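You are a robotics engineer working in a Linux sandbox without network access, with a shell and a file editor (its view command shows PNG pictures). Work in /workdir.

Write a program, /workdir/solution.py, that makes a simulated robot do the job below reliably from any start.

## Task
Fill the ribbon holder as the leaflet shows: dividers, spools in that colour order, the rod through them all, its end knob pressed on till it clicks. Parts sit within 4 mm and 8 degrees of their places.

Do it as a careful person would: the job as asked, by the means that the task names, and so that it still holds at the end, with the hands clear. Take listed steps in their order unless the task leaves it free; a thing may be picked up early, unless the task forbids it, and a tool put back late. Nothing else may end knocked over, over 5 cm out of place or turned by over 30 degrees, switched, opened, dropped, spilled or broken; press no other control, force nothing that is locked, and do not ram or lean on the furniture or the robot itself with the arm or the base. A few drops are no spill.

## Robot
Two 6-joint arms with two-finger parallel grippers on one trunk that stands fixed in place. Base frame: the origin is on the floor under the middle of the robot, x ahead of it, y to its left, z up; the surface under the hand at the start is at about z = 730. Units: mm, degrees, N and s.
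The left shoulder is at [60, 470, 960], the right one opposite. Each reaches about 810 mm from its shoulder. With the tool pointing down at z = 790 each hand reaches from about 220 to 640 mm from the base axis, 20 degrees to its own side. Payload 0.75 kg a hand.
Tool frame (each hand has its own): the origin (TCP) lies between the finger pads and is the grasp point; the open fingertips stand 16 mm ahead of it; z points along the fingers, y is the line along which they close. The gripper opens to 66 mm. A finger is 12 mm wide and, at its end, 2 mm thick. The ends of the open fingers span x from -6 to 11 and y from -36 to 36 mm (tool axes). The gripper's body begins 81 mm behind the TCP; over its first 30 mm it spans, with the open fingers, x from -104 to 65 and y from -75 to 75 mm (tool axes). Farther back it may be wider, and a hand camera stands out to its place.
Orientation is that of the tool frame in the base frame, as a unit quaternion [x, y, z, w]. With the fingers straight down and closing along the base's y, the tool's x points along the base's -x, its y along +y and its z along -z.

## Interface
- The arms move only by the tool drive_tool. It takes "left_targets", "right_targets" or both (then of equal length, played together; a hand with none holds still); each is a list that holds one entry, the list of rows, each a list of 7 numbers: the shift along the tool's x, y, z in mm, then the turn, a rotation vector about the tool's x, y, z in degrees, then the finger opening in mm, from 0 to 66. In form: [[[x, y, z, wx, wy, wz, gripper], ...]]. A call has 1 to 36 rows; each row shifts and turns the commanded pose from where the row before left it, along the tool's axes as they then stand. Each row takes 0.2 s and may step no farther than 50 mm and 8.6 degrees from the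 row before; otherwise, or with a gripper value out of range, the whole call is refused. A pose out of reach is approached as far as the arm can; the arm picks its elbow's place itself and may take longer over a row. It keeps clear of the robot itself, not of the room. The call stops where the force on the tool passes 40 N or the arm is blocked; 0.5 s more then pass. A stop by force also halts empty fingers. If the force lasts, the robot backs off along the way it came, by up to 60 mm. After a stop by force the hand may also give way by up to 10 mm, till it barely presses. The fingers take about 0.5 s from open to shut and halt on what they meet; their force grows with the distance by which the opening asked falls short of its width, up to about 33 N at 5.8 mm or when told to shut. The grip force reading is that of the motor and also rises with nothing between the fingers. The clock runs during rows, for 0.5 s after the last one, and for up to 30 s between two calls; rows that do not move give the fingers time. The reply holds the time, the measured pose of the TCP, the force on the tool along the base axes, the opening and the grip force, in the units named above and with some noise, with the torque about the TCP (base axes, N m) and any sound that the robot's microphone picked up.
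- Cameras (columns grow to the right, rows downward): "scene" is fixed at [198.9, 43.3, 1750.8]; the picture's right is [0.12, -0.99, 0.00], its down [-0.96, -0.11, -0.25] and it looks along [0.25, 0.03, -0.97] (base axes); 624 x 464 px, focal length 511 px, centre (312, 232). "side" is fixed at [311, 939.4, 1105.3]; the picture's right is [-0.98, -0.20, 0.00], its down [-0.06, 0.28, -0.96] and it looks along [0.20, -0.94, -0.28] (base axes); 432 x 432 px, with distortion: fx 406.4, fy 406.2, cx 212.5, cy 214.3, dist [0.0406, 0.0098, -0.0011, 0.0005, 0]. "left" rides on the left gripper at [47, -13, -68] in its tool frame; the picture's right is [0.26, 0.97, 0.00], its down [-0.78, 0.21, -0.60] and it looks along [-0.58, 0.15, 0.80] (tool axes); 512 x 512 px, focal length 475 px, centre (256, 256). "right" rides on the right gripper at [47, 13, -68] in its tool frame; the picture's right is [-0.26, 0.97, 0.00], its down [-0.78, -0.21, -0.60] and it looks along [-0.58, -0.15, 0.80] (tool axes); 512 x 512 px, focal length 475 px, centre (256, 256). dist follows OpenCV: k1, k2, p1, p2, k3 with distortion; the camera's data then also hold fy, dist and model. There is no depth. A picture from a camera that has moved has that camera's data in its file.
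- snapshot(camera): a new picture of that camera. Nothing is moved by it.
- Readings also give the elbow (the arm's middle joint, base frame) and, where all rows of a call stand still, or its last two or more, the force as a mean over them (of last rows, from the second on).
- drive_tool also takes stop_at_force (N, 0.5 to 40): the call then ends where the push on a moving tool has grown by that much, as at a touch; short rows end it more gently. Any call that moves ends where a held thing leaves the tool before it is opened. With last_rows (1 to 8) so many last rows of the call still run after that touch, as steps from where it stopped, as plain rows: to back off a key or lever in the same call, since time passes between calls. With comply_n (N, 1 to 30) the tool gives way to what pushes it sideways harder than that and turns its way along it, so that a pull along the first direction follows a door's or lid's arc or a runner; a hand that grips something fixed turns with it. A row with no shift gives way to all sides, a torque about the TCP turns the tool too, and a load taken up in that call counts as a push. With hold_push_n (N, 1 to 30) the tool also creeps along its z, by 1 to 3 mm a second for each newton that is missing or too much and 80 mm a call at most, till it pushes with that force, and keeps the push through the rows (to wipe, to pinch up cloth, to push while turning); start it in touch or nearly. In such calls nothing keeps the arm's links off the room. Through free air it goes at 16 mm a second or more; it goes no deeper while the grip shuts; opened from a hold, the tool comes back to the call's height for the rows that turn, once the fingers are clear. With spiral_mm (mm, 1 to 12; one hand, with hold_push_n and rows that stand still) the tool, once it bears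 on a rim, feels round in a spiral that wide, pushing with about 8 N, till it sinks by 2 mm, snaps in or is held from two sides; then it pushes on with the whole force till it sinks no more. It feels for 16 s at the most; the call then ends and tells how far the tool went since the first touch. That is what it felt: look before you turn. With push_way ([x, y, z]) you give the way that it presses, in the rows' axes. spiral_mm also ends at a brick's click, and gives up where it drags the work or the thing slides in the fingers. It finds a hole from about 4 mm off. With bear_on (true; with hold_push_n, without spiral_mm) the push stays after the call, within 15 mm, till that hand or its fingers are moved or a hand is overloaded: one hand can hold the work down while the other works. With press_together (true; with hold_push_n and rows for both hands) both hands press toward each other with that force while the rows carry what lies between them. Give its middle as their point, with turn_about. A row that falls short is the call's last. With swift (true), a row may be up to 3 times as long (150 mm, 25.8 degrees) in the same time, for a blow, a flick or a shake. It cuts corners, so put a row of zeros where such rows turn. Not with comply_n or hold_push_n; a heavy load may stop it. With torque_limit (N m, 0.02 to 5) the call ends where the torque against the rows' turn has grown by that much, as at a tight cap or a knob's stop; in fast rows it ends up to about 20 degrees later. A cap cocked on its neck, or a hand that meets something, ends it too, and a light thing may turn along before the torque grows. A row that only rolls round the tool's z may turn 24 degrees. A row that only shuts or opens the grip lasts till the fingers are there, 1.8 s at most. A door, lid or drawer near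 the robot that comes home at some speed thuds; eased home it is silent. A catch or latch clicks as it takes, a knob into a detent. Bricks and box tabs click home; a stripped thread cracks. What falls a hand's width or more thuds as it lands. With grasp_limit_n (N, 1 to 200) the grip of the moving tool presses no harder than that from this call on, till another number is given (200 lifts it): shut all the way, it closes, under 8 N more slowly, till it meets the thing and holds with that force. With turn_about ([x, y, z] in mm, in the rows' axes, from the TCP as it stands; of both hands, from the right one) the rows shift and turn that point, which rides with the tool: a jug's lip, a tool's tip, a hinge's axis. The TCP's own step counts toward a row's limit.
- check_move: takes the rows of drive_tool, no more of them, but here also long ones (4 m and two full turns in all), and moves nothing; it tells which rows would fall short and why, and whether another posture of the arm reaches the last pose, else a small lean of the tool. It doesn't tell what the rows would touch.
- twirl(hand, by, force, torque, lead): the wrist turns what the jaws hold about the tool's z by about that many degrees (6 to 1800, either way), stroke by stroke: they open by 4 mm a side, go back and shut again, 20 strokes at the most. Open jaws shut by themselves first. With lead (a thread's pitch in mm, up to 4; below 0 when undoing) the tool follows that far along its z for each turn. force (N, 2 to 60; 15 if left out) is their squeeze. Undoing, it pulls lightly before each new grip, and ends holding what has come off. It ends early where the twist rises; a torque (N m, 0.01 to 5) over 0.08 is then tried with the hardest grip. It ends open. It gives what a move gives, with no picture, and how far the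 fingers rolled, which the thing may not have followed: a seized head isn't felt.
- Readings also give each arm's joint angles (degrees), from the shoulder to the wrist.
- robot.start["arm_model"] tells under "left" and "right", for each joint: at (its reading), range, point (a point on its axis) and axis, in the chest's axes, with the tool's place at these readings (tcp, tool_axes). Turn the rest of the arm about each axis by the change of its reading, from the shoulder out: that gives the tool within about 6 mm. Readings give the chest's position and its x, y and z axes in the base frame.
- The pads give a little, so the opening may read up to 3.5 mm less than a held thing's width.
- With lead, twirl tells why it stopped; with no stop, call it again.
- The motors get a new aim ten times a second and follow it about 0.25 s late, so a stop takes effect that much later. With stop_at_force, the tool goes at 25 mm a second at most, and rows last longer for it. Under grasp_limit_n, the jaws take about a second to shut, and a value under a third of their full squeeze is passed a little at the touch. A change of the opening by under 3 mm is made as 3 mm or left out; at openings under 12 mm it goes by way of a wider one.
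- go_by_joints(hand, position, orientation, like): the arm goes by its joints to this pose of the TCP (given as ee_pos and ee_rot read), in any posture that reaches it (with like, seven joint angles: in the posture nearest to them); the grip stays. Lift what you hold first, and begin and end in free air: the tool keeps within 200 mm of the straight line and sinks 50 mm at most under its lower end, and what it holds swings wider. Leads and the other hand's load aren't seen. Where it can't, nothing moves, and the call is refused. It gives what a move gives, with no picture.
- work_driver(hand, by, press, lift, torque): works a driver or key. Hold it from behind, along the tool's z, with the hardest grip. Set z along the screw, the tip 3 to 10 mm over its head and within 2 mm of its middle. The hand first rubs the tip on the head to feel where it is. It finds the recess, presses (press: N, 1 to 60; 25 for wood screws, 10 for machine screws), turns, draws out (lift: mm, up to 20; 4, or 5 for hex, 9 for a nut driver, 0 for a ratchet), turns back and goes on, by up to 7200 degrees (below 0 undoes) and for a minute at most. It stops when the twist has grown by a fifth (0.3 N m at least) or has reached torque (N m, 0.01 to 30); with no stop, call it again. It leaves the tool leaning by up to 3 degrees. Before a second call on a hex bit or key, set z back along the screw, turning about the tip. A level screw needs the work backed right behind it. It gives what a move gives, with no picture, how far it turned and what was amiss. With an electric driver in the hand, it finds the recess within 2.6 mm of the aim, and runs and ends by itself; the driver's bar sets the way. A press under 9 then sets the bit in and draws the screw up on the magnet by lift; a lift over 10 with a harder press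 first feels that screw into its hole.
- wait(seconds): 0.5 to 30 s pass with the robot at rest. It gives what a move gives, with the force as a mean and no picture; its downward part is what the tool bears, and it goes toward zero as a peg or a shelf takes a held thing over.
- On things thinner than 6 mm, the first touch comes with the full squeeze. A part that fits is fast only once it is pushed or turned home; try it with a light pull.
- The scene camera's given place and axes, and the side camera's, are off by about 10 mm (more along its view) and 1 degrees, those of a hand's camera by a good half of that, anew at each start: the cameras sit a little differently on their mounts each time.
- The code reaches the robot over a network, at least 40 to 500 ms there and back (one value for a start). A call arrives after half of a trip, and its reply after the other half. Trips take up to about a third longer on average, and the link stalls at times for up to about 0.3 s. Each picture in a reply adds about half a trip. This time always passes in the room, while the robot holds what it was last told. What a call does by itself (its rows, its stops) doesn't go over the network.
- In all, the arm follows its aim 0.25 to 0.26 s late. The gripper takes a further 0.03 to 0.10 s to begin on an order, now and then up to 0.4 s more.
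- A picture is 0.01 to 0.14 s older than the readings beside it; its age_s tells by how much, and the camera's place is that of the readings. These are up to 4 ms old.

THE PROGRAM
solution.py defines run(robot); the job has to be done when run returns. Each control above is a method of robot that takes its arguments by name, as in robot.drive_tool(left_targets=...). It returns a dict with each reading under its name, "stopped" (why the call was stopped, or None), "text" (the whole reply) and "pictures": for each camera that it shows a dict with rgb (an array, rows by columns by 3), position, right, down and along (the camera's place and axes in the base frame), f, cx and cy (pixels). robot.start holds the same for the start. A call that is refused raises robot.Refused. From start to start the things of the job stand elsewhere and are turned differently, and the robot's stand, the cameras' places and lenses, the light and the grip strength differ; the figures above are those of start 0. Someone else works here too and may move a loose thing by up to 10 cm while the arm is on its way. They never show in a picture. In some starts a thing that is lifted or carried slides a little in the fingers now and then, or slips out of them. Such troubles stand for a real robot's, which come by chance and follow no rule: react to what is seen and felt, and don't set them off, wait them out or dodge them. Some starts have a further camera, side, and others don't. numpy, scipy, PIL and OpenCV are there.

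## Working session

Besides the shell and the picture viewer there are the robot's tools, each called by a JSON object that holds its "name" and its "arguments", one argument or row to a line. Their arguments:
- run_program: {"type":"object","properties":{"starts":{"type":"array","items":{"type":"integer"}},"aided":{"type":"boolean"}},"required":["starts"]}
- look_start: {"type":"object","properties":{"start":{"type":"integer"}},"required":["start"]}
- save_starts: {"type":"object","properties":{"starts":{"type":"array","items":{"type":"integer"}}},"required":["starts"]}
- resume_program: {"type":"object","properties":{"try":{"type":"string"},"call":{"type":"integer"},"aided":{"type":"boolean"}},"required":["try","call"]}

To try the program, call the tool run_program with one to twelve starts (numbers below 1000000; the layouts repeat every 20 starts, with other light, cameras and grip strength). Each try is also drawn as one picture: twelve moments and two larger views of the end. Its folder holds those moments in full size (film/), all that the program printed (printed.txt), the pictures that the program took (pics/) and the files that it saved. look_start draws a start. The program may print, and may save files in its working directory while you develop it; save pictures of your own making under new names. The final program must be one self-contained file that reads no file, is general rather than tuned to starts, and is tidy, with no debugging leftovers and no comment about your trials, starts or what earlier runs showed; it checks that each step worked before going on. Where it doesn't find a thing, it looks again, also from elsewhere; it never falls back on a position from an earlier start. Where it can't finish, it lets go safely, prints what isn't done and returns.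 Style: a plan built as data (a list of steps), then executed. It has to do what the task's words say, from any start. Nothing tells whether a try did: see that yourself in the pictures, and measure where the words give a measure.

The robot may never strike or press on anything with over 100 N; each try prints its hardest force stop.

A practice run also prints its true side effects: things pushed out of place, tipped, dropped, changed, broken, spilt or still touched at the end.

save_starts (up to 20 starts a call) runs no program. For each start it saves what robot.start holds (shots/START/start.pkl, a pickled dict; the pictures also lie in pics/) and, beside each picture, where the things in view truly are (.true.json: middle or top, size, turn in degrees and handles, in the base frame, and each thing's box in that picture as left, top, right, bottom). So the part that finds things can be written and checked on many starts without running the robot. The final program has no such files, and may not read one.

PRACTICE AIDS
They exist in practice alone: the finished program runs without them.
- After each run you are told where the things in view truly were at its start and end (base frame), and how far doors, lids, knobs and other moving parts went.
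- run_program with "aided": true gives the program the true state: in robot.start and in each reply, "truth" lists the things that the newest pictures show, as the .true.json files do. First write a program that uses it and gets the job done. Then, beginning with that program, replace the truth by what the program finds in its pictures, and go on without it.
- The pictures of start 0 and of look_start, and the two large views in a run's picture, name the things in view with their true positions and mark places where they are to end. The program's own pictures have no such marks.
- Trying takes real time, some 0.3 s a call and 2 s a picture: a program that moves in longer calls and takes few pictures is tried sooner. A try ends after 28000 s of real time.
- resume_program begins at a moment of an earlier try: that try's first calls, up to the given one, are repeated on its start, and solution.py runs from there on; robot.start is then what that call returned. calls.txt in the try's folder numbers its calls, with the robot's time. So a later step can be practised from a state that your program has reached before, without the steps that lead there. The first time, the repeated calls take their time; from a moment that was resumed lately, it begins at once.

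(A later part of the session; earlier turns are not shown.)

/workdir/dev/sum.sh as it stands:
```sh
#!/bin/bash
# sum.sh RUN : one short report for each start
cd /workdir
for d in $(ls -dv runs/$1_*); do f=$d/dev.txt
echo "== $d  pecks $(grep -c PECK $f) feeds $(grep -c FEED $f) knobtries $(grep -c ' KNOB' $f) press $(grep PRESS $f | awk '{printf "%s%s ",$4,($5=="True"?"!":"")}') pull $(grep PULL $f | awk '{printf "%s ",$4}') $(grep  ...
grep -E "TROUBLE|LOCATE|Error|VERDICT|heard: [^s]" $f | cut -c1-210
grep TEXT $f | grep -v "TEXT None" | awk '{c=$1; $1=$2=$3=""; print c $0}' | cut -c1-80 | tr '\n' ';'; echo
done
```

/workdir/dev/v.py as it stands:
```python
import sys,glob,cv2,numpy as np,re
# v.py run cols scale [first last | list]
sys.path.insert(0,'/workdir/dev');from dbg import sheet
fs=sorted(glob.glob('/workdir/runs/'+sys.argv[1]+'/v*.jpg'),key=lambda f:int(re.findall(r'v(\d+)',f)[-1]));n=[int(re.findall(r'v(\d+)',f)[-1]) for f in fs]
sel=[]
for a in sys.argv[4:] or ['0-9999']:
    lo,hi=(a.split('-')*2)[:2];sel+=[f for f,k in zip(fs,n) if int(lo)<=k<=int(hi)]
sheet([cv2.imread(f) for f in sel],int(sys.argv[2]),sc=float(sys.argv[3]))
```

{"name": "run_program", "arguments": {
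  "starts": [50,51,52,53,54,55,56,57,58,59,60,48],
  "aided": true
}}

```text
start 50: the program ran to its end; ended at 553 s after 343 calls; force stops 0; side effects: none; picture: runs/034_start50/film.png
truly, at the start (base frame, mm): ribbon spool middle [330.0, -175.0, 765.0], turned 0.0 degrees; ribbon spool middle [330.0, -331.0, 765.0], turned 0.0 degrees; ribbon spool middle [330.0, -279.0, 765.0], turned 0.0 degrees; ribbon spool middle [330.0, -123.0, 765.0], turned 0.0 degrees; ribbon spool middle [330.0, -227.0, 765.0], turned 0.0 degrees; divider middle [480.0, -218.0, 759.0], turned -90.0 degrees; divider middle [480.0, -258.0, 759.0], turned -90.0 degrees; divider middle [480.0, -298.0, 759.0], turned -90.0 degrees; divider middle [480.0, -338.0, 759.0], turned -90.0 degrees; spool rod middle [310.0, 174.0, 757.0], turned -179.0 degrees; end knob middle [348.0, -66.0, 748.0], turned 163.0 degrees; ribbon work board middle [400.0, -28.0, 744.0], turned -90.0 degrees; ribbon holder middle [440.0, -28.0, 767.0], turned -90.0 degrees
truly, at the end (base frame, mm): ribbon spool middle [438.0, 28.0, 775.0], turned 2.0 degrees; ribbon spool middle [438.0, -2.0, 775.0], turned 1.0 degrees; ribbon spool middle [434.0, -29.0, 775.0], turned 0.0 degrees; ribbon spool middle [433.0, -57.0, 775.0], turned 0.0 degrees; ribbon spool middle [433.0, -85.0, 775.0], turned 0.0 degrees; divider middle [436.0, 13.0, 769.0], turned -90.0 degrees; divider middle [435.0, -15.0, 769.0], turned -90.0 degrees; divider middle [436.0, -43.0, 769.0], turned -90.0 degrees; divider middle [436.0, -71.0, 769.0], turned -90.0 degrees; spool rod middle [436.0, -25.0, 774.0], turned -164.0 degrees; end knob middle [436.0, -114.0, 774.0], turned -180.0 degrees; leaf pane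 middle [396.0, 458.0, 739.0], turned 0.0 degrees; leaf pane middle [394.0, 542.0, 739.0], turned -94.0 degrees; leaf pane middle [495.0, 524.0, 739.0], turned 38.0 degrees; leaf pane middle [502.0, 446.0, 739.0], turned 144.0 degrees; leaf frame middle [510.0, 708.0, 736.0], turned -90.0 degrees
Trying to lay the purple spool in its bay: the purple spool slipped out of the fingers.
The ribbon holder is filled.

start 51: the program ran to its end; ended at 819 s after 460 calls; force stops 0; side effects: none; picture: runs/034_start51/film.png
truly, at the start (base frame, mm): ribbon spool middle [380.0, -75.0, 765.0], turned 0.0 degrees; ribbon spool middle [380.0, -231.0, 765.0], turned 0.0 degrees; ribbon spool middle [380.0, -179.0, 765.0], turned 0.0 degrees; ribbon spool middle [380.0, -23.0, 765.0], turned 0.0 degrees; ribbon spool middle [380.0, -127.0, 765.0], turned 0.0 degrees; divider middle [530.0, -118.0, 759.0], turned -90.0 degrees; divider middle [530.0, -158.0, 759.0], turned -90.0 degrees; divider middle [530.0, -198.0, 759.0], turned -90.0 degrees; divider middle [530.0, -238.0, 759.0], turned -90.0 degrees; spool rod middle [360.0, 274.0, 757.0], turned -179.0 degrees; end knob middle [416.0, 110.0, 749.0], turned 37.0 degrees; ribbon work board middle [450.0, 72.0, 744.0], turned -90.0 degrees; ribbon holder middle [490.0, 72.0, 767.0], turned -90.0 degrees
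truly, at the end (base frame, mm): ribbon spool middle [488.0, 126.0, 775.0], turned 179.0 degrees; ribbon spool middle [491.0, 98.0, 775.0], turned -2.0 degrees; ribbon spool middle [490.0, 71.0, 775.0], turned -1.0 degrees; ribbon spool middle [489.0, 42.0, 775.0], turned 180.0 degrees; ribbon spool middle [489.0, 15.0, 775.0], turned 0.0 degrees; divider middle [490.0, 113.0, 769.0], turned -91.0 degrees; divider middle [489.0, 85.0, 769.0], turned -91.0 degrees; divider middle [489.0, 57.0, 769.0], turned -91.0 degrees; divider middle [488.0, 29.0, 769.0], turned -91.0 degrees; spool rod middle [488.0, 75.0, 774.0], turned -174.0 degrees; end knob middle [487.0, -15.0, 774.0], turned 180.0 degrees; leaf pane middle [446.0, 558.0, 739.0], turned 0.0 degrees; leaf pane middle [444.0, 642.0, 739.0], turned -94.0 degrees; leaf pane middle [552.0, 546.0, 739.0], turned 144.0 degrees; leaf pane middle [545.0, 624.0, 739.0], turned 38.0 degrees
Trying to lay the yellow spool in its bay: the yellow spool is not where it was expected.
The ribbon holder is filled.

start 52: the program ran to its end; ended at 754 s after 450 calls; force stops 0; side effects: none; picture: runs/034_start52/film.png
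truly, at the start (base frame, mm): ribbon spool middle [380.0, 25.0, 765.0], turned 0.0 degrees; ribbon spool middle [380.0, -131.0, 765.0], turned 0.0 degrees; ribbon spool middle [380.0, -79.0, 765.0], turned 0.0 degrees; ribbon spool middle [380.0, 77.0, 765.0], turned 0.0 degrees; ribbon spool middle [380.0, -27.0, 765.0], turned 0.0 degrees; divider middle [530.0, -18.0, 759.0], turned -90.0 degrees; divider middle [530.0, -58.0, 759.0], turned -90.0 degrees; divider middle [530.0, -98.0, 759.0], turned -90.0 degrees; divider middle [530.0, -138.0, 759.0], turned -90.0 degrees; spool rod middle [360.0, 374.0, 757.0], turned -179.0 degrees; end knob middle [402.0, 276.0, 748.0], turned -127.0 degrees; ribbon holder middle [490.0, 172.0, 767.0], turned -90.0 degrees; ribbon work board middle [450.0, 172.0, 744.0], turned -90.0 degrees; ribbon holder leaflet middle [779.0, 151.0, 863.0], turned -96.0 degrees
truly, at the end (base frame, mm): ribbon spool middle [497.0, 229.0, 775.0], turned 178.0 degrees; ribbon spool middle [491.0, 198.0, 775.0], turned -2.0 degrees; ribbon spool middle [492.0, 170.0, 775.0], turned 178.0 degrees; ribbon spool middle [491.0, 142.0, 775.0], turned -2.0 degrees; ribbon spool middle [488.0, 112.0, 775.0], turned 178.0 degrees; divider middle [494.0, 212.0, 769.0], turned 88.0 degrees; divider middle [493.0, 184.0, 769.0], turned 88.0 degrees; divider middle [492.0, 156.0, 769.0], turned 88.0 degrees; divider middle [491.0, 128.0, 769.0], turned 88.0 degrees; spool rod middle [492.0, 173.0, 774.0], turned -174.0 degrees; end knob middle [490.0, 84.0, 774.0], turned -2.0 degrees; leaf pane middle [446.0, 658.0, 739.0], turned 0.0 degrees; leaf pane middle [444.0, 742.0, 739.0], turned -94.0 degrees; leaf pane middle [552.0, 646.0, 739.0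], turned 144.0 degrees; leaf pane middle [545.0, 724.0, 739.0], turned 38.0 degrees
The ribbon holder is filled.

start 53: the program ran to its end; ended at 487 s after 223 calls; force stops 0; side effects: none; picture: runs/034_start53/film.png
truly, at the start (base frame, mm): ribbon spool middle [330.0, 25.0, 765.0], turned 0.0 degrees; ribbon spool middle [330.0, -131.0, 765.0], turned 0.0 degrees; ribbon spool middle [330.0, -79.0, 765.0], turned 0.0 degrees; ribbon spool middle [330.0, 77.0, 765.0], turned 0.0 degrees; ribbon spool middle [330.0, -27.0, 765.0], turned 0.0 degrees; divider middle [480.0, -18.0, 759.0], turned -90.0 degrees; divider middle [480.0, -58.0, 759.0], turned -90.0 degrees; divider middle [480.0, -98.0, 759.0], turned -90.0 degrees; divider middle [480.0, -138.0, 759.0], turned -90.0 degrees; spool rod middle [310.0, 374.0, 757.0], turned -179.0 degrees; end knob middle [301.0, 180.0, 748.0], turned 78.0 degrees; ribbon holder middle [440.0, 172.0, 767.0], turned -90.0 degrees; ribbon work board middle [400.0, 172.0, 744.0], turned -90.0 degrees
truly, at the end (base frame, mm): ribbon spool middle [330.0, 25.0, 766.0], turned 0.0 degrees; ribbon spool middle [330.0, -131.0, 766.0], turned 0.0 degrees; ribbon spool middle [330.0, -79.0, 766.0], turned 0.0 degrees; ribbon spool middle [330.0, 77.0, 766.0], turned 0.0 degrees; ribbon spool middle [330.0, -27.0, 766.0], turned 0.0 degrees; divider middle [446.0, 214.0, 769.0], turned -92.0 degrees; divider middle [262.0, -29.0, 759.0], turned 151.0 degrees; divider middle [480.0, -98.0, 759.0], turned -90.0 degrees; divider middle [480.0, -138.0, 759.0], turned -90.0 degrees; spool rod middle [310.0, 374.0, 757.0], turned -179.0 degrees; end knob middle [301.0, 180.0, 748.0], turned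 78.0 degrees; leaf pane middle [396.0, 658.0, 739.0], turned 0.0 degrees; leaf pane middle [393.0, 742.0, 739.0], turned -94.0 degrees; leaf pane middle [501.0, 647.0, 739.0], turned 144.0 degrees; leaf pane middle [494.0, 724.0, 739.0], turned 38.0 degrees; ribbon work board middle [400.0, 172.0, 744.0], turned -90.0 degrees
Trying to slot divider 1 into its grooves: the divider 1 was not gripped.
Trying to slot divider 1 into its grooves: the divider 1 was not gripped.
Trying to slot divider 1 into its grooves: the divider 1 was not gripped.
Trying to slot divider 2 into its grooves: the divider 2 was not gripped.
Trying to slot divider 2 into its grooves: the divider 2 is not where it was expected.
Trying to slot divider 2 into its grooves: the divider 2 is not where it was expected.
Trying to slot divider 2 into its grooves: the divider 2 is not where it was expected.
Trying to slot divider 2 into its grooves: the divider 2 is not where it was expected.
Trying to slot divider 2 into its grooves: the divider 2 is not where it was expected.
Not done: slot divider 2 into its grooves; slot divider 3 into its grooves; slot divider 4 into its grooves; lay the red spool in its bay; lay the orange spool in its bay; lay the yellow spool in its bay; lay the green spool in its bay; lay the purple spool in its bay; push the rod through from the left; press the knob on till it clicks.

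start 54: the program ran to its end; ended at 679 s after 387 calls; force stops 0; side effects: none; picture: runs/034_start54/film.png
truly, at the start (base frame, mm): ribbon spool middle [330.0, -125.0, 765.0], turned 0.0 degrees; ribbon spool middle [330.0, -281.0, 765.0], turned 0.0 degrees; ribbon spool middle [330.0, -229.0, 765.0], turned 0.0 degrees; ribbon spool middle [330.0, -73.0, 765.0], turned 0.0 degrees; ribbon spool middle [330.0, -177.0, 765.0], turned 0.0 degrees; divider middle [480.0, -168.0, 759.0], turned -90.0 degrees; divider middle [480.0, -208.0, 759.0], turned -90.0 degrees; divider middle [480.0, -248.0, 759.0], turned -90.0 degrees; divider middle [480.0, -288.0, 759.0], turned -90.0 degrees; spool rod middle [310.0, 224.0, 757.0], turned -179.0 degrees; end knob middle [320.0, 21.0, 748.0], turned 38.0 degrees; ribbon holder middle [440.0, 22.0, 767.0], turned -90.0 degrees; ribbon work board middle [400.0, 22.0, 744.0], turned -90.0 degrees; ribbon holder leaflet middle [741.0, 42.0, 863.0], turned -97.0 degrees
truly, at the end (base frame, mm): ribbon spool middle [451.0, 74.0, 775.0], turned -4.0 degrees; ribbon spool middle [446.0, 46.0, 775.0], turned -5.0 degrees; ribbon spool middle [449.0, 20.0, 775.0], turned -4.0 degrees; ribbon spool middle [442.0, -8.0, 775.0], turned -4.0 degrees; ribbon spool middle [440.0, -38.0, 775.0], turned -6.0 degrees; divider middle [450.0, 61.0, 769.0], turned -94.0 degrees; divider middle [448.0, 33.0, 769.0], turned -94.0 degrees; divider middle [446.0, 5.0, 769.0], turned -94.0 degrees; divider middle [444.0, -23.0, 769.0], turned -94.0 degrees; spool rod middle [447.0, 22.0, 774.0], turned -168.0 degrees; end knob middle [441.0, -68.0, 774.0], turned 176.0 degrees; leaf pane middle [396.0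, 508.0, 739.0], turned 0.0 degrees; leaf pane middle [394.0, 592.0, 739.0], turned -94.0 degrees; leaf pane middle [502.0, 496.0, 739.0], turned 144.0 degrees; leaf pane middle [495.0, 574.0, 739.0], turned 38.0 degrees; leaf frame middle [510.0, 758.0, 736.0], turned -90.0 degrees
The ribbon holder is filled.

start 55: the program ran to its end; ended at 794 s after 437 calls; force stops 0; side effects: none; picture: runs/034_start55/film.png
truly, at the start (base frame, mm): ribbon spool middle [330.0, 25.0, 765.0], turned 0.0 degrees; ribbon spool middle [330.0, -131.0, 765.0], turned 0.0 degrees; ribbon spool middle [330.0, -79.0, 765.0], turned 0.0 degrees; ribbon spool middle [330.0, 77.0, 765.0], turned 0.0 degrees; ribbon spool middle [330.0, -27.0, 765.0], turned 0.0 degrees; divider middle [480.0, -18.0, 759.0], turned -90.0 degrees; divider middle [480.0, -58.0, 759.0], turned -90.0 degrees; divider middle [480.0, -98.0, 759.0], turned -90.0 degrees; divider middle [480.0, -138.0, 759.0], turned -90.0 degrees; spool rod middle [310.0, 374.0, 757.0], turned -179.0 degrees; end knob middle [357.0, 166.0, 748.0], turned 152.0 degrees; ribbon holder middle [440.0, 172.0, 767.0], turned -90.0 degrees; ribbon work board middle [400.0, 172.0, 744.0], turned -90.0 degrees; ribbon holder leaflet middle [716.0, 116.0, 863.0], turned -96.0 degrees
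truly, at the end (base frame, mm): ribbon spool middle [443.0, 231.0, 775.0], turned -2.0 degrees; ribbon spool middle [442.0, 203.0, 775.0], turned 0.0 degrees; ribbon spool middle [439.0, 173.0, 775.0], turned 178.0 degrees; ribbon spool middle [439.0, 144.0, 775.0], turned -2.0 degrees; ribbon spool middle [443.0, 119.0, 775.0], turned -180.0 degrees; divider middle [444.0, 215.0, 769.0], turned -92.0 degrees; divider middle [442.0, 187.0, 769.0], turned -92.0 degrees; divider middle [441.0, 158.0, 769.0], turned -92.0 degrees; divider middle [440.0, 131.0, 769.0], turned 89.0 degrees; spool rod middle [442.0, 177.0, 774.0], turned -165.0 degrees; end knob middle [440.0, 87.0, 774.0], turned 179.0 degrees; leaf pane middle [396.0, 658.0, 739.0], turned 0.0 degrees; leaf pane middle [394.0, 742.0, 739.0], turned -94.0 degrees; leaf pane middle [502.0, 646.0, 739.0], turned 144.0 degrees; leaf pane middle [495.0, 724.0, 739.0], turned 38.0 degrees; ribbon holder middle [442.0, 173.0, 767.0], turned -92.0 degrees
The ribbon holder is filled.

start 56: the program ran to its end; ended at 793 s after 487 calls; force stops 0; side effects: none; picture: runs/034_start56/film.png
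truly, at the start (base frame, mm): ribbon spool middle [430.0, -25.0, 765.0], turned 0.0 degrees; ribbon spool middle [430.0, -181.0, 765.0], turned 0.0 degrees; ribbon spool middle [430.0, -129.0, 765.0], turned 0.0 degrees; ribbon spool middle [430.0, 27.0, 765.0], turned 0.0 degrees; ribbon spool middle [430.0, -77.0, 765.0], turned 0.0 degrees; divider middle [580.0, -68.0, 759.0], turned -90.0 degrees; divider middle [580.0, -108.0, 759.0], turned -90.0 degrees; divider middle [580.0, -148.0, 759.0], turned -90.0 degrees; divider middle [580.0, -188.0, 759.0], turned -90.0 degrees; spool rod middle [410.0, 324.0, 757.0], turned -179.0 degrees; end knob middle [454.0, 92.0, 748.0], turned -78.0 degrees; ribbon work board middle [500.0, 122.0, 744.0], turned -90.0 degrees; ribbon holder middle [540.0, 122.0, 767.0], turned -90.0 degrees
truly, at the end (base frame, mm): ribbon spool middle [534.0, 181.0, 775.0], turned -178.0 degrees; ribbon spool middle [539.0, 151.0, 775.0], turned 1.0 degrees; ribbon spool middle [537.0, 126.0, 775.0], turned -179.0 degrees; ribbon spool middle [539.0, 97.0, 775.0], turned -4.0 degrees; ribbon spool middle [541.0, 68.0, 775.0], turned -179.0 degrees; divider middle [537.0, 167.0, 769.0], turned -89.0 degrees; divider middle [537.0, 138.0, 769.0], turned -89.0 degrees; divider middle [538.0, 110.0, 769.0], turned -89.0 degrees; divider middle [539.0, 83.0, 769.0], turned -89.0 degrees; spool rod middle [537.0, 128.0, 774.0], turned -162.0 degrees; end knob middle [539.0, 39.0, 774.0], turned -178.0 degrees; leaf pane middle [496.0, 608.0, 739.0], turned 0.0 degrees; leaf pane middle [602.0, 596.0, 739.0], turned 144.0 degrees
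The ribbon holder is filled.

start 57: the program ran to its end; ended at 791 s after 476 calls; force stops 0; side effects: none; picture: runs/034_start57/film.png
truly, at the start (base frame, mm): ribbon spool middle [380.0, -25.0, 765.0], turned 0.0 degrees; ribbon spool middle [380.0, -181.0, 765.0], turned 0.0 degrees; ribbon spool middle [380.0, -129.0, 765.0], turned 0.0 degrees; ribbon spool middle [380.0, 27.0, 765.0], turned 0.0 degrees; ribbon spool middle [380.0, -77.0, 765.0], turned 0.0 degrees; divider middle [530.0, -68.0, 759.0], turned -90.0 degrees; divider middle [530.0, -108.0, 759.0], turned -90.0 degrees; divider middle [530.0, -148.0, 759.0], turned -90.0 degrees; divider middle [530.0, -188.0, 759.0], turned -90.0 degrees; spool rod middle [360.0, 324.0, 757.0], turned -179.0 degrees; end knob middle [428.0, 138.0, 749.0], turned 105.0 degrees; ribbon work board middle [450.0, 122.0, 744.0], turned -90.0 degrees; ribbon holder middle [490.0, 122.0, 767.0], turned -90.0 degrees
truly, at the end (base frame, mm): ribbon spool middle [486.0, 175.0, 775.0], turned -178.0 degrees; ribbon spool middle [488.0, 148.0, 775.0], turned 2.0 degrees; ribbon spool middle [483.0, 120.0, 775.0], turned 2.0 degrees; ribbon spool middle [490.0, 90.0, 775.0], turned -178.0 degrees; ribbon spool middle [487.0, 63.0, 775.0], turned -178.0 degrees; divider middle [485.0, 162.0, 769.0], turned -88.0 degrees; divider middle [487.0, 134.0, 769.0], turned -88.0 degrees; divider middle [487.0, 105.0, 769.0], turned -88.0 degrees; divider middle [488.0, 77.0, 769.0], turned -88.0 degrees; spool rod middle [486.0, 123.0, 774.0], turned -162.0 degrees; end knob middle [489.0, 34.0, 774.0], turned 1.0 degrees; leaf pane middle [446.0, 608.0, 739.0], turned 0.0 degrees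; leaf pane middle [444.0, 692.0, 739.0], turned -94.0 degrees; leaf pane middle [552.0, 596.0, 739.0], turned 144.0 degrees; leaf pane middle [545.0, 674.0, 739.0], turned 38.0 degrees
The ribbon holder is filled.

start 58: the program ran to its end; ended at 770 s after 465 calls; force stops 0; side effects: none; picture: runs/034_start58/film.png
truly, at the start (base frame, mm): ribbon spool middle [330.0, 25.0, 765.0], turned 0.0 degrees; ribbon spool middle [330.0, -131.0, 765.0], turned 0.0 degrees; ribbon spool middle [330.0, -79.0, 765.0], turned 0.0 degrees; ribbon spool middle [330.0, 77.0, 765.0], turned 0.0 degrees; ribbon spool middle [330.0, -27.0, 765.0], turned 0.0 degrees; divider middle [480.0, -18.0, 759.0], turned -90.0 degrees; divider middle [480.0, -58.0, 759.0], turned -90.0 degrees; divider middle [480.0, -98.0, 759.0], turned -90.0 degrees; divider middle [480.0, -138.0, 759.0], turned -90.0 degrees; spool rod middle [310.0, 374.0, 757.0], turned -179.0 degrees; end knob middle [360.0, 193.0, 748.0], turned -172.0 degrees; ribbon holder middle [440.0, 172.0, 767.0], turned -90.0 degrees; ribbon work board middle [400.0, 172.0, 744.0], turned -90.0 degrees
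truly, at the end (base frame, mm): ribbon spool middle [440.0, 226.0, 775.0], turned -179.0 degrees; ribbon spool middle [441.0, 199.0, 775.0], turned -180.0 degrees; ribbon spool middle [437.0, 171.0, 775.0], turned -179.0 degrees; ribbon spool middle [439.0, 139.0, 775.0], turned 1.0 degrees; ribbon spool middle [443.0, 115.0, 775.0], turned -178.0 degrees; divider middle [439.0, 212.0, 769.0], turned -89.0 degrees; divider middle [440.0, 184.0, 769.0], turned 91.0 degrees; divider middle [440.0, 155.0, 769.0], turned -89.0 degrees; divider middle [440.0, 128.0, 769.0], turned 91.0 degrees; spool rod middle [439.0, 173.0, 774.0], turned -163.0 degrees; end knob middle [441.0, 83.0, 774.0], turned 1.0 degrees; leaf pane middle [396.0, 658.0, 739.0], turned 0.0 degrees; leaf pane middle [393.0, 742.0, 739.0], turned -94.0 degrees; leaf pane middle [501.0, 647.0, 739.0], turned 144.0 degrees; leaf pane middle [494.0, 724.0, 739.0], turned 38.0 degrees; ribbon work board middle [400.0, 172.0, 744.0], turned -90.0 degrees
The ribbon holder is filled.

start 59: the program ran to its end; ended at 696 s after 423 calls; force stops 0; side effects: none; picture: runs/034_start59/film.png
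truly, at the start (base frame, mm): ribbon spool middle [330.0, 25.0, 765.0], turned 0.0 degrees; ribbon spool middle [330.0, -131.0, 765.0], turned 0.0 degrees; ribbon spool middle [330.0, -79.0, 765.0], turned 0.0 degrees; ribbon spool middle [330.0, 77.0, 765.0], turned 0.0 degrees; ribbon spool middle [330.0, -27.0, 765.0], turned 0.0 degrees; divider middle [480.0, -18.0, 759.0], turned -90.0 degrees; divider middle [480.0, -58.0, 759.0], turned -90.0 degrees; divider middle [480.0, -98.0, 759.0], turned -90.0 degrees; divider middle [480.0, -138.0, 759.0], turned -90.0 degrees; spool rod middle [310.0, 374.0, 757.0], turned -179.0 degrees; end knob middle [297.0, 167.0, 748.0], turned 150.0 degrees; ribbon holder middle [440.0, 172.0, 767.0], turned -90.0 degrees; ribbon work board middle [400.0, 172.0, 744.0], turned -90.0 degrees; ribbon holder leaflet middle [711.0, 131.0, 863.0], turned -85.0 degrees
truly, at the end (base frame, mm): ribbon spool middle [447.0, 226.0, 775.0], turned -2.0 degrees; ribbon spool middle [450.0, 199.0, 775.0], turned -2.0 degrees; ribbon spool middle [444.0, 171.0, 775.0], turned 178.0 degrees; ribbon spool middle [444.0, 143.0, 775.0], turned -2.0 degrees; ribbon spool middle [448.0, 115.0, 775.0], turned 178.0 degrees; divider middle [448.0, 213.0, 769.0], turned -92.0 degrees; divider middle [448.0, 185.0, 769.0], turned -92.0 degrees; divider middle [446.0, 157.0, 769.0], turned -92.0 degrees; divider middle [446.0, 128.0, 769.0], turned 88.0 degrees; spool rod middle [446.0, 175.0, 774.0], turned -166.0 degrees; end knob middle [444.0, 85.0, 774.0], turned -2.0 degrees; leaf pane middle [396.0, 658.0, 739.0], turned 0.0 degrees; leaf pane middle [393.0, 742.0, 739.0], turned -94.0 degrees; leaf pane middle [501.0, 647.0, 739.0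], turned 144.0 degrees; leaf pane middle [494.0, 724.0, 739.0], turned 38.0 degrees; ribbon work board middle [400.0, 172.0, 744.0], turned -90.0 degrees
The ribbon holder is filled.

start 60: the program ran to its end; ended at 790 s after 509 calls; force stops 0; side effects: none; picture: runs/034_start60/film.png
truly, at the start (base frame, mm): ribbon spool middle [380.0, -25.0, 765.0], turned 0.0 degrees; ribbon spool middle [380.0, -181.0, 765.0], turned 0.0 degrees; ribbon spool middle [380.0, -129.0, 765.0], turned 0.0 degrees; ribbon spool middle [380.0, 27.0, 765.0], turned 0.0 degrees; ribbon spool middle [380.0, -77.0, 765.0], turned 0.0 degrees; divider middle [530.0, -68.0, 759.0], turned -90.0 degrees; divider middle [530.0, -108.0, 759.0], turned -90.0 degrees; divider middle [530.0, -148.0, 759.0], turned -90.0 degrees; divider middle [530.0, -188.0, 759.0], turned -90.0 degrees; spool rod middle [360.0, 324.0, 757.0], turned -179.0 degrees; end knob middle [346.0, 133.0, 748.0], turned 7.0 degrees; ribbon work board middle [450.0, 122.0, 744.0], turned -90.0 degrees; ribbon holder middle [490.0, 122.0, 767.0], turned -90.0 degrees
truly, at the end (base frame, mm): ribbon spool middle [487.0, 177.0, 775.0], turned 178.0 degrees; ribbon spool middle [487.0, 150.0, 775.0], turned -1.0 degrees; ribbon spool middle [491.0, 122.0, 775.0], turned -1.0 degrees; ribbon spool middle [489.0, 94.0, 775.0], turned -1.0 degrees; ribbon spool middle [486.0, 64.0, 775.0], turned 179.0 degrees; divider middle [490.0, 162.0, 769.0], turned -91.0 degrees; divider middle [489.0, 134.0, 769.0], turned -91.0 degrees; divider middle [488.0, 106.0, 769.0], turned -91.0 degrees; divider middle [488.0, 78.0, 769.0], turned -91.0 degrees; spool rod middle [488.0, 124.0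, 774.0], turned 179.0 degrees; end knob middle [487.0, 35.0, 774.0], turned 179.0 degrees; leaf pane middle [446.0, 608.0, 739.0], turned 0.0 degrees; leaf pane middle [444.0, 692.0, 739.0], turned -94.0 degrees; leaf pane middle [552.0, 596.0, 739.0], turned 144.0 degrees
Trying to push the rod through from the left: the holder is not where it was expected.
The ribbon holder is filled.

start 48: the program ran to its end; ended at 812 s after 472 calls; force stops 0; side effects: none; picture: runs/034_start48/film.png
truly, at the start (base frame, mm): ribbon spool middle [330.0, -25.0, 765.0], turned 0.0 degrees; ribbon spool middle [330.0, -181.0, 765.0], turned 0.0 degrees; ribbon spool middle [330.0, -129.0, 765.0], turned 0.0 degrees; ribbon spool middle [330.0, 27.0, 765.0], turned 0.0 degrees; ribbon spool middle [330.0, -77.0, 765.0], turned 0.0 degrees; divider middle [480.0, -68.0, 759.0], turned -90.0 degrees; divider middle [480.0, -108.0, 759.0], turned -90.0 degrees; divider middle [480.0, -148.0, 759.0], turned -90.0 degrees; divider middle [480.0, -188.0, 759.0], turned -90.0 degrees; spool rod middle [310.0, 324.0, 757.0], turned -179.0 degrees; end knob middle [364.0, 163.0, 748.0], turned 170.0 degrees; ribbon holder middle [440.0, 122.0, 767.0], turned -90.0 degrees; ribbon work board middle [400.0, 122.0, 744.0], turned -90.0 degrees; ribbon holder leaflet middle [728.0, 123.0, 863.0], turned -98.0 degrees
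truly, at the end (base frame, mm): ribbon spool middle [448.0, 167.0, 775.0], turned -179.0 degrees; ribbon spool middle [446.0, 138.0, 775.0], turned 0.0 degrees; ribbon spool middle [443.0, 110.0, 775.0], turned 0.0 degrees; ribbon spool middle [446.0, 82.0, 775.0], turned -1.0 degrees; ribbon spool middle [443.0, 54.0, 775.0], turned 178.0 degrees; divider middle [446.0, 152.0, 769.0], turned -91.0 degrees; divider middle [446.0, 124.0, 769.0], turned -90.0 degrees; divider middle [446.0, 96.0, 769.0], turned 90.0 degrees; divider middle [446.0, 68.0, 769.0], turned 89.0 degrees; spool rod middle [446.0, 114.0, 774.0], turned -164.0 degrees; end knob middle [445.0, 25.0, 774.0], turned 0.0 degrees; leaf pane middle [396.0, 608.0, 739.0], turned 0.0 degrees; leaf pane middle [502.0, 596.0, 739.0], turned 144.0 degrees; leaf pane middle [495.0, 674.0, 739.0], turned 38.0 degrees; leaf pane middle [621.0, 612.0, 740.0], turned 86.0 degrees
The ribbon holder is filled.
```

```bash
cd /workdir && dev/sum.sh 034 | cut -c1-170
```

```text
== runs/034_start48  pecks 4 feeds 17 knobtries 1 press 15 18 21 24 27!  pull -0.2  holder [  6.9 -11.    0.8   0.    0.   -1.2]
[c472 t812] VERDICT div 0.7 spool 3.0 spool y [ 1. -0. -0.  0. -0.] x [ 1.4 -0.3 -3.   0.3 -2.4] rod [ -0.   4. 774.] knob [ -0. -85. 774.] tilts [90, 90, 90, 90, 90, 0, 
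[c450   stopped in row 6 (left hand): the arm was blocked (hand on something out;[c453   stopped in row 5 (left hand): the arm was blocked (hand on something out;
== runs/034_start50  pecks 5 feeds 17 knobtries 1 press 15 18 21 24!  pull 0.0  holder [-2.6  0.5  0.8  0.   0.  -1.1]
[c202 t321] TROUBLE lay the purple spool in its bay the purple spool slipped out of the fingers
[c207 t331] LOCATE purple spool [-109.4 -200.    15. ] [-109.6 -198.9   26.8    0.     0.   179.8] 140 1.00 0.0
[c343 t552] VERDICT div 0.9 spool 2.8 spool y [ 1. -1.  0.  0.  0.] x [ 2.2  2.2 -1.8 -2.8 -2.8] rod [  0.2   4.  774. ] knob [  0.2 -85.  774. ] tilts [90, 90, 90, 90, 9
[c201   stopped in row 6 (right hand): the held thing left the tool; the command;[c324   stopped in row 6 (left hand): the arm was blocked; the commanded pose is;
== runs/034_start51  pecks 6 feeds 23 knobtries 1 press 15 18!  pull 0.0  holder [ 0.6 -0.7  0.8  0.   0.  -2. ]
[c262 t475] TROUBLE lay the yellow spool in its bay the yellow spool is not where it was expected
[c267 t487] LOCATE yellow spool [-194.1  -67.7   15. ] [-197.4  -74.5   26.8   -0.    -0.  -179.3] 108 0.98 0.0
[c460 t818] VERDICT div 0.7 spool 2.0 spool y [-1. -1.  0. -1.  0.] x [-1.6  1.7  1.   0.3  0.6] rod [ -1.   4. 774.] knob [ -1. -86. 774.] tilts [90, 90, 90, 90, 90, 0, 

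== runs/034_start52  pecks 4 feeds 21 knobtries 1 press 15 18!  pull -0.4  holder [ 1.3 -0.6  0.8  0.   0.   0. ]
[c450 t753] VERDICT div 0.7 spool 4.5 spool y [ 3.1 -0.  -0.  -0.  -2.1] x [ 3.2 -2.1 -0.5 -0.9 -3.2] rod [ -0.6   3.  774. ] knob [ -0.6 -86.  774. ] tilts [90, 90, 90, 

== runs/034_start53  pecks 4 feeds 0 knobtries 0 press  pull  
[c25 t44] TROUBLE slot divider 1 into its grooves the divider 1 was not gripped
[c30 t55] LOCATE divider 1 [  41.4 -193.6   15. ] [  40.5 -189.8   -0.     0.     0.   180. ] 75 0.88 0.0
[c40 t77] TROUBLE slot divider 1 into its grooves the divider 1 was not gripped
[c46 t91] LOCATE divider 1 [  42.2 -193.4   15. ] [  40.2 -189.7   -0.     0.     0.    -0.2] 101 0.87 0.0
[c57 t115] TROUBLE slot divider 1 into its grooves the divider 1 was not gripped
[c62 t127] LOCATE divider 1 [  41.3 -193.4   15. ] [  40.6 -189.7   -0.     0.     0.   179.9] 74 0.90 0.0
[c160 t309] TROUBLE slot divider 2 into its grooves the divider 2 was not gripped
[c167 t325] LOCATE divider 2 [-177.1 -203.6   15. ] [-178.3 -200.9    0.    -0.    -0.  -119.2] 58 0.96 0.0
[c173 t342] TROUBLE slot divider 2 into its grooves the divider 2 is not where it was expected
[c179 t357] LOCATE divider 2 [-176.7 -202.9   15. ] [-178.  -202.1   -0.    -0.    -0.  -119.3] 124 0.84 0.0
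[c184 t376] TROUBLE slot divider 2 into its grooves the divider 2 is not where it was expected
[c190 t391] LOCATE divider 2 [-177.  -203.3   15. ] [-177.9 -201.3   -0.     0.     0.    60.6] 128 0.85 0.0
[c195 t410] TROUBLE slot divider 2 into its grooves the divider 2 is not where it was expected
[c202 t426] LOCATE divider 2 [-177.6 -204.2   15. ] [-178.3 -201.     0.     0.     0.    60.8] 57 0.93 0.0
[c208 t443] TROUBLE slot divider 2 into its grooves the divider 2 is not where it was expected
[c214 t458] LOCATE divider 2 [-177.4 -204.    15. ] [-178.9 -201.5    1.9    0.5    0.9   60.6] 127 0.90 1.5
[c219 t478] TROUBLE slot divider 2 into its grooves the divider 2 is not where it was expected
[c223 t487] VERDICT div 186.8 spool 105.3 spool y [ 29.6   5.7 -18.3 -42.2 -66.2] x [-91.1 -88.7 -86.2 -83.8 -81.4] rod [-124.8  381.4  757. ] knob [-124.8  187.2  748. ]

== runs/034_start54  pecks 4 feeds 19 knobtries 1 press 15 18 21!  pull -0.1  holder [ 7.1 -0.1  0.8  0.   0.  -4.5]
[c387 t679] VERDICT div 0.5 spool 3.5 spool y [-0.9 -1.1  1.1  0.7 -1.3] x [ 0.3 -2.8  1.9 -3.2 -3.2] rod [ -0.2   3.  774. ] knob [ -0.2 -87.2 774. ] tilts [90, 90, 90, 

== runs/034_start55  pecks 4 feeds 21 knobtries 1 press 15!  pull 0.4  holder [ 2.9  3.8  0.8  0.   0.  -2.4]
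[c437 t794] VERDICT div 1.4 spool 3.4 spool y [ 2.3  2.2  0.2 -0.8  2.3] x [-0.  -0.4 -2.8 -2.1  2.4] rod [  0.2   4.3 774. ] knob [  0.2 -85.8 774. ] tilts [90, 90, 90, 

== runs/034_start56  pecks 5 feeds 22 knobtries 1 press 15 18 21 24 27!  pull -0.3  holder [-1.2  3.5  0.8  0.   0.   0.2]
[c487 t793] VERDICT div 0.8 spool 2.6 spool y [ 0.6 -1.5  1.5  0.5 -0.6] x [-2.5  1.8 -0.7  0.6  2. ] rod [ -0.7   3.5 774. ] knob [ -0.7 -85.5 774. ] tilts [90, 90, 90, 
[c461   stopped in row 5 (left hand): the arm was blocked; the commanded pose is;[c464   stopped in row 6 (left hand): the arm was blocked; the commanded pose is;[c467   
== runs/034_start57  pecks 4 feeds 18 knobtries 1 press 15 18 21!  pull -0.1  holder [-2.4 -1.4  0.8  0.   0.   1.6]
[c476 t791] VERDICT div 1.0 spool 3.8 spool y [-0.5  0.4  0.6 -1.6 -0.5] x [ 1.1  2.2 -3.7  2.3 -1.7] rod [ -0.6   3.5 774. ] knob [ -0.6 -85.5 774. ] tilts [90, 90, 90, 
[c457   stopped in row 6 (right hand): the arm was blocked; the commanded pose i;
== runs/034_start58  pecks 7 feeds 21 knobtries 1 press 15 18!  pull -0.2  holder [ 1.  -1.7  0.8  0.   0.   0.3]
[c465 t770] VERDICT div 0.9 spool 3.1 spool y [ 0.2  1.2  1.3 -2.7  1.2] x [ 1.5  1.9 -2.7 -1.4  2. ] rod [ -0.7   3.3 774. ] knob [ -0.7 -86.8 774. ] tilts [90, 90, 90, 

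== runs/034_start59  pecks 7 feeds 21 knobtries 1 press 15 18!  pull -0.1  holder [ 7.1 -0.8  0.8  0.   0.  -2.2]
[c423 t696] VERDICT div 0.9 spool 3.1 spool y [-0.8  0.3  0.2  0.2  0.3] x [-1.2  2.4 -3.  -2.4  2.2] rod [ -1.1   4.2 774. ] knob [ -1.1 -85.8 774. ] tilts [90, 90, 90, 

== runs/034_start60  pecks 4 feeds 37 knobtries 1 press 15!  pull 0.3  holder [-0.4 -0.9  0.8  0.   0.  -2.2]
[c376 t582] TROUBLE push the rod through from the left the holder is not where it was expected
[c509 t789] VERDICT div 0.9 spool 3.1 spool y [ 1.  2.  2.  2. -0.] x [-2.4 -2.1  2.2  0.5 -2.1] rod [ -0.8   4.  774. ] knob [ -0.8 -85.  774. ] tilts [90, 90, 90, 90, 9
```

```bash
cd /workdir && sed -n 1,36p runs/034_start53/dev.txt | cut -c1-200; grep -n "c1[5-7][0-9] " runs/034_start53/dev.txt | cut -c1-190 | sed -n 1,22p; python3 dev/v.py 034_start53 4 0.75 15-30 155-173
```

```text
[c9 t15]   look l n698 sup0.87 dtool [ 40.1   2.3 -16.8  -0.1  -1.6   2.7] board:220/0.84 holder:468/0.89 
[c13 t24]   look r n1483 sup0.90 dtool [23.2  3.8  2.1  1.8  3.6 -5.2] board:600/0.98 holder:108/0.83 d1:48/0.83 d2:55/0.59 d3:50/0.67 red:179/0.94 orange:206/0.88 yellow:112/0.74 purple:124/0.92 
[c13 t24] CHECKPOINT get_ready
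[c13 t24] route divider 1 left width 4 open 32 ease 54 tool [  17.4 -190.    34.1    0.   -35.     0.1] grip [-22.2   0.   34.1   0.  -35.    0. ] spot None
[c17 t35]   look l n263 sup0.91 dtool [ 4.2 -0.2 16.2 -1.1 -0.4  0.7] board:160/0.90 d1:60/0.95 d2:38/0.90 
[c19 t38]   look l n452 sup0.80 dtool [-0.6  0.9 -0.2  0.  -0.3 -0. ] board:269/0.76 d1:124/0.94 d2:59/0.69 
[c19 t38]   miss [ 0.6  1.5 -0.6 -0.1 -0.1  0. ]
[c21 t39]   look l n466 sup0.81 dtool [-0.1 -0.3 -0.   0.1 -0.1  0. ] board:274/0.77 d1:125/0.95 d2:67/0.71 
[c21 t39]   miss [ 0.1  0.1 -1.   0.   0.   0.1]
[c23 t42]   gap 0.0 25.3 [-0.1 -0.1 -0.8 -0.   0.1 -0.2]
[c25 t44] TROUBLE slot divider 1 into its grooves the divider 1 was not gripped
[c28 t49] find_holder [-1.1 -0.   0.8  0.   0.  -0. ] 0.9333205
[c30 t55]   look r n509 sup0.82 dtool [ 0.7 -2.6  0.3 -0.   0.3  0. ] board:383/0.87 d2:85/0.63 d3:41/0.75 
[c30 t55] LOCATE divider 1 [  41.4 -193.6   15. ] [  40.5 -189.8   -0.     0.     0.   180. ] 75 0.88 0.0
[c30 t55] route divider 1 left width 4 open 32 ease 41 tool [  20.7 -189.8   35.5   -0.   -25.    -0. ] grip [-19.8   0.   35.5   0.  -25.    0. ] spot None
[c34 t70]   look l n408 sup0.85 dtool [-1.2  0.1 -3.4  0.5  0.2  0.1] board:234/0.87 d1:101/0.96 d2:73/0.61 
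[c36 t73]   look l n467 sup0.84 dtool [-0.2  0.4 -0.3  0.  -0.3  0. ] board:266/0.86 d1:135/0.90 d2:66/0.65 
[c36 t73]   miss [-0.9  0.5 -0.9 -0.1 -0.2  0.2]
[c38 t75]   gap 0.0 25.7 [-0.4 -0.2 -0.7 -0.1 -0.   0.1]
[c40 t77] TROUBLE slot divider 1 into its grooves the divider 1 was not gripped
[c43 t83] find_holder [-1.1  0.   0.8  0.   0.  -0. ] 0.9239148
[c46 t91]   look r n785 sup0.82 dtool [ 2.5 -1.6 -0.5 -0.2  0.1 -0.1] board:417/0.79 holder:143/0.91 d2:107/0.88 d3:97/0.85 d4:21/0.51 
[c46 t91] LOCATE divider 1 [  42.2 -193.4   15. ] [  40.2 -189.7   -0.     0.     0.    -0.2] 101 0.87 0.0
[c46 t91] route divider 1 left width 4 open 32 ease 48 tool [  19.2 -189.6   34.9   -0.1  -30.    -0.2] grip [-21.    0.   34.9   0.  -30.    0. ] spot None
[c51 t108]   look l n382 sup0.77 dtool [ 1.6 -0.5  1.8 -0.   0.1 -0.1] board:219/0.72 d1:92/0.95 d2:69/0.68 
[c53 t111]   look l n456 sup0.84 dtool [-0.3  0.6  0.   0.1 -0.2  0.1] board:264/0.82 d1:126/0.98 d2:66/0.64 
[c53 t111]   miss [-0.6  0.7 -1.   0.2 -0.3 -0.1]
[c55 t113]   gap 0.0 25.6 [-0.9  0.1  0.  -0.1 -0.3 -0.2]
[c57 t115] TROUBLE slot divider 1 into its grooves the divider 1 was not gripped
[c60 t121] find_holder [-1.1  0.   0.8  0.   0.  -0. ] 0.92389005
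[c62 t127]   look r n501 sup0.85 dtool [-1.9  0.9  0.4  0.2 -0.4  0. ] board:373/0.88 d2:84/0.78 d3:44/0.73 
[c62 t127] LOCATE divider 1 [  41.3 -193.4   15. ] [  40.6 -189.7   -0.     0.     0.   179.9] 74 0.90 0.0
[c62 t127] route divider 1 left width 4 open 32 ease 59 tool [  29.3 -189.7   37.3   -0.   -45.    -0.1] grip [-11.3   0.   37.3   0.  -45.    0. ] spot (array([-178.,  -50.,    0.,    0.,    0.,  180
[c66 t144]   look l n197 sup0.95 dtool [ 2.6 -0.5  3.4 -0.2  0.1 -0.1] board:110/0.94 d1:56/0.96 d2:31/1.00 
[c68 t146]   look l n432 sup0.80 dtool [-1.1  0.6  1.3  0.   0.2 -0.1] board:272/0.81 d1:124/0.97 d2:36/0.14 
[c68 t146]   miss [ 0.8 -1.  -2.6  0.   0.  -0.2]
87:[c150 t299]   look l n433 sup0.58 dtool [-14.3  -0.7   2.4   0.2   3.4  -0.3] board:176/0.79 d2:106/0.76 yellow:91/0.14 purple:60/0.32 
88:[c152 t302]   look l n468 sup0.68 dtool [-3.6  1.4  0.8 -0.3 -1.8  0.1] board:184/0.75 d2:160/0.88 red:32/0.37 purple:92/0.28 
89:[c152 t302]   miss [-3.3 -2.4 -0.2 -1.7  0.4  0.5]
90:[c154 t304]   look l n461 sup0.65 dtool [-0.4  1.5  0.2  0.2 -0.6 -0.1] board:155/0.72 d2:152/0.91 red:83/0.40 purple:71/0.24 
91:[c154 t304]   miss [ 1.3 -1.3 -0.2 -0.7  0.6  0.3]
92:[c156 t305]   look l n474 sup0.62 dtool [-0.   1.3 -0.1  0.1 -0.1 -0. ] board:149/0.69 d2:151/0.92 red:110/0.33 purple:64/0.22 
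93:[c156 t305]   miss [ 1.8 -0.2 -0.  -0.4  0.4  0.3]
94:[c158 t307]   gap 0.0 26.0 [ 0.7  1.8 -0.7 -0.1  0.1  0.1]
95:[c160 t309] TROUBLE slot divider 2 into its grooves the divider 2 was not gripped
96:[c164 t318] find_holder [ 3.1  0.1  0.8  0.   0.  -1.9] 0.9180965
97:[c167 t325]   look r n1019 sup0.90 dtool [ 3.  -1.2  2.9  0.2  0.3  0.2] board:377/0.97 holder:41/0.81 red:151/0.85 orange:96/0.95 yellow:58/0.84 green:152/0.86 purple:139/0.81 
98:[c167 t325] LOCATE divider 2 [-177.1 -203.6   15. ] [-178.3 -200.9    0.    -0.    -0.  -119.2] 58 0.96 0.0
99:[c167 t325] route divider 2 left width 4 open 32 ease 69 tool [-170.6 -187.2   36.8  -10.4   -6.1 -118.8] grip [-15.8   0.   36.8   0.  -10.    0. ] spot None
100:[c173 t342]   look l n544 sup0.50 dtool [1.7 0.4 0.1 0.  0.1 0. ] board:158/0.67 d2:116/0.90 yellow:123/0.17 purple:147/0.29 
101:[c173 t342] TROUBLE slot divider 2 into its grooves the divider 2 is not where it was expected
102:[c177 t351] find_holder [ 3.1  0.   0.8  0.   0.  -1.9] 0.92049336
103:[c179 t357]   look r n872 sup0.93 dtool [-2.   2.1 -0.9 -0.4 -0.3 -0. ] board:356/0.97 red:102/0.92 orange:75/0.89 yellow:190/0.93 purple:149/0.87 
104:[c179 t357] LOCATE divider 2 [-176.7 -202.9   15. ] [-178.  -202.1   -0.    -0.    -0.  -119.3] 124 0.84 0.0
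105:[c179 t357] route divider 2 left width 4 open 32 ease 69 tool [-170.3 -188.3   36.8  -10.4   -6.1 -118.9] grip [-15.8   0.   36.8   0.  -10.    0. ] spot None
```

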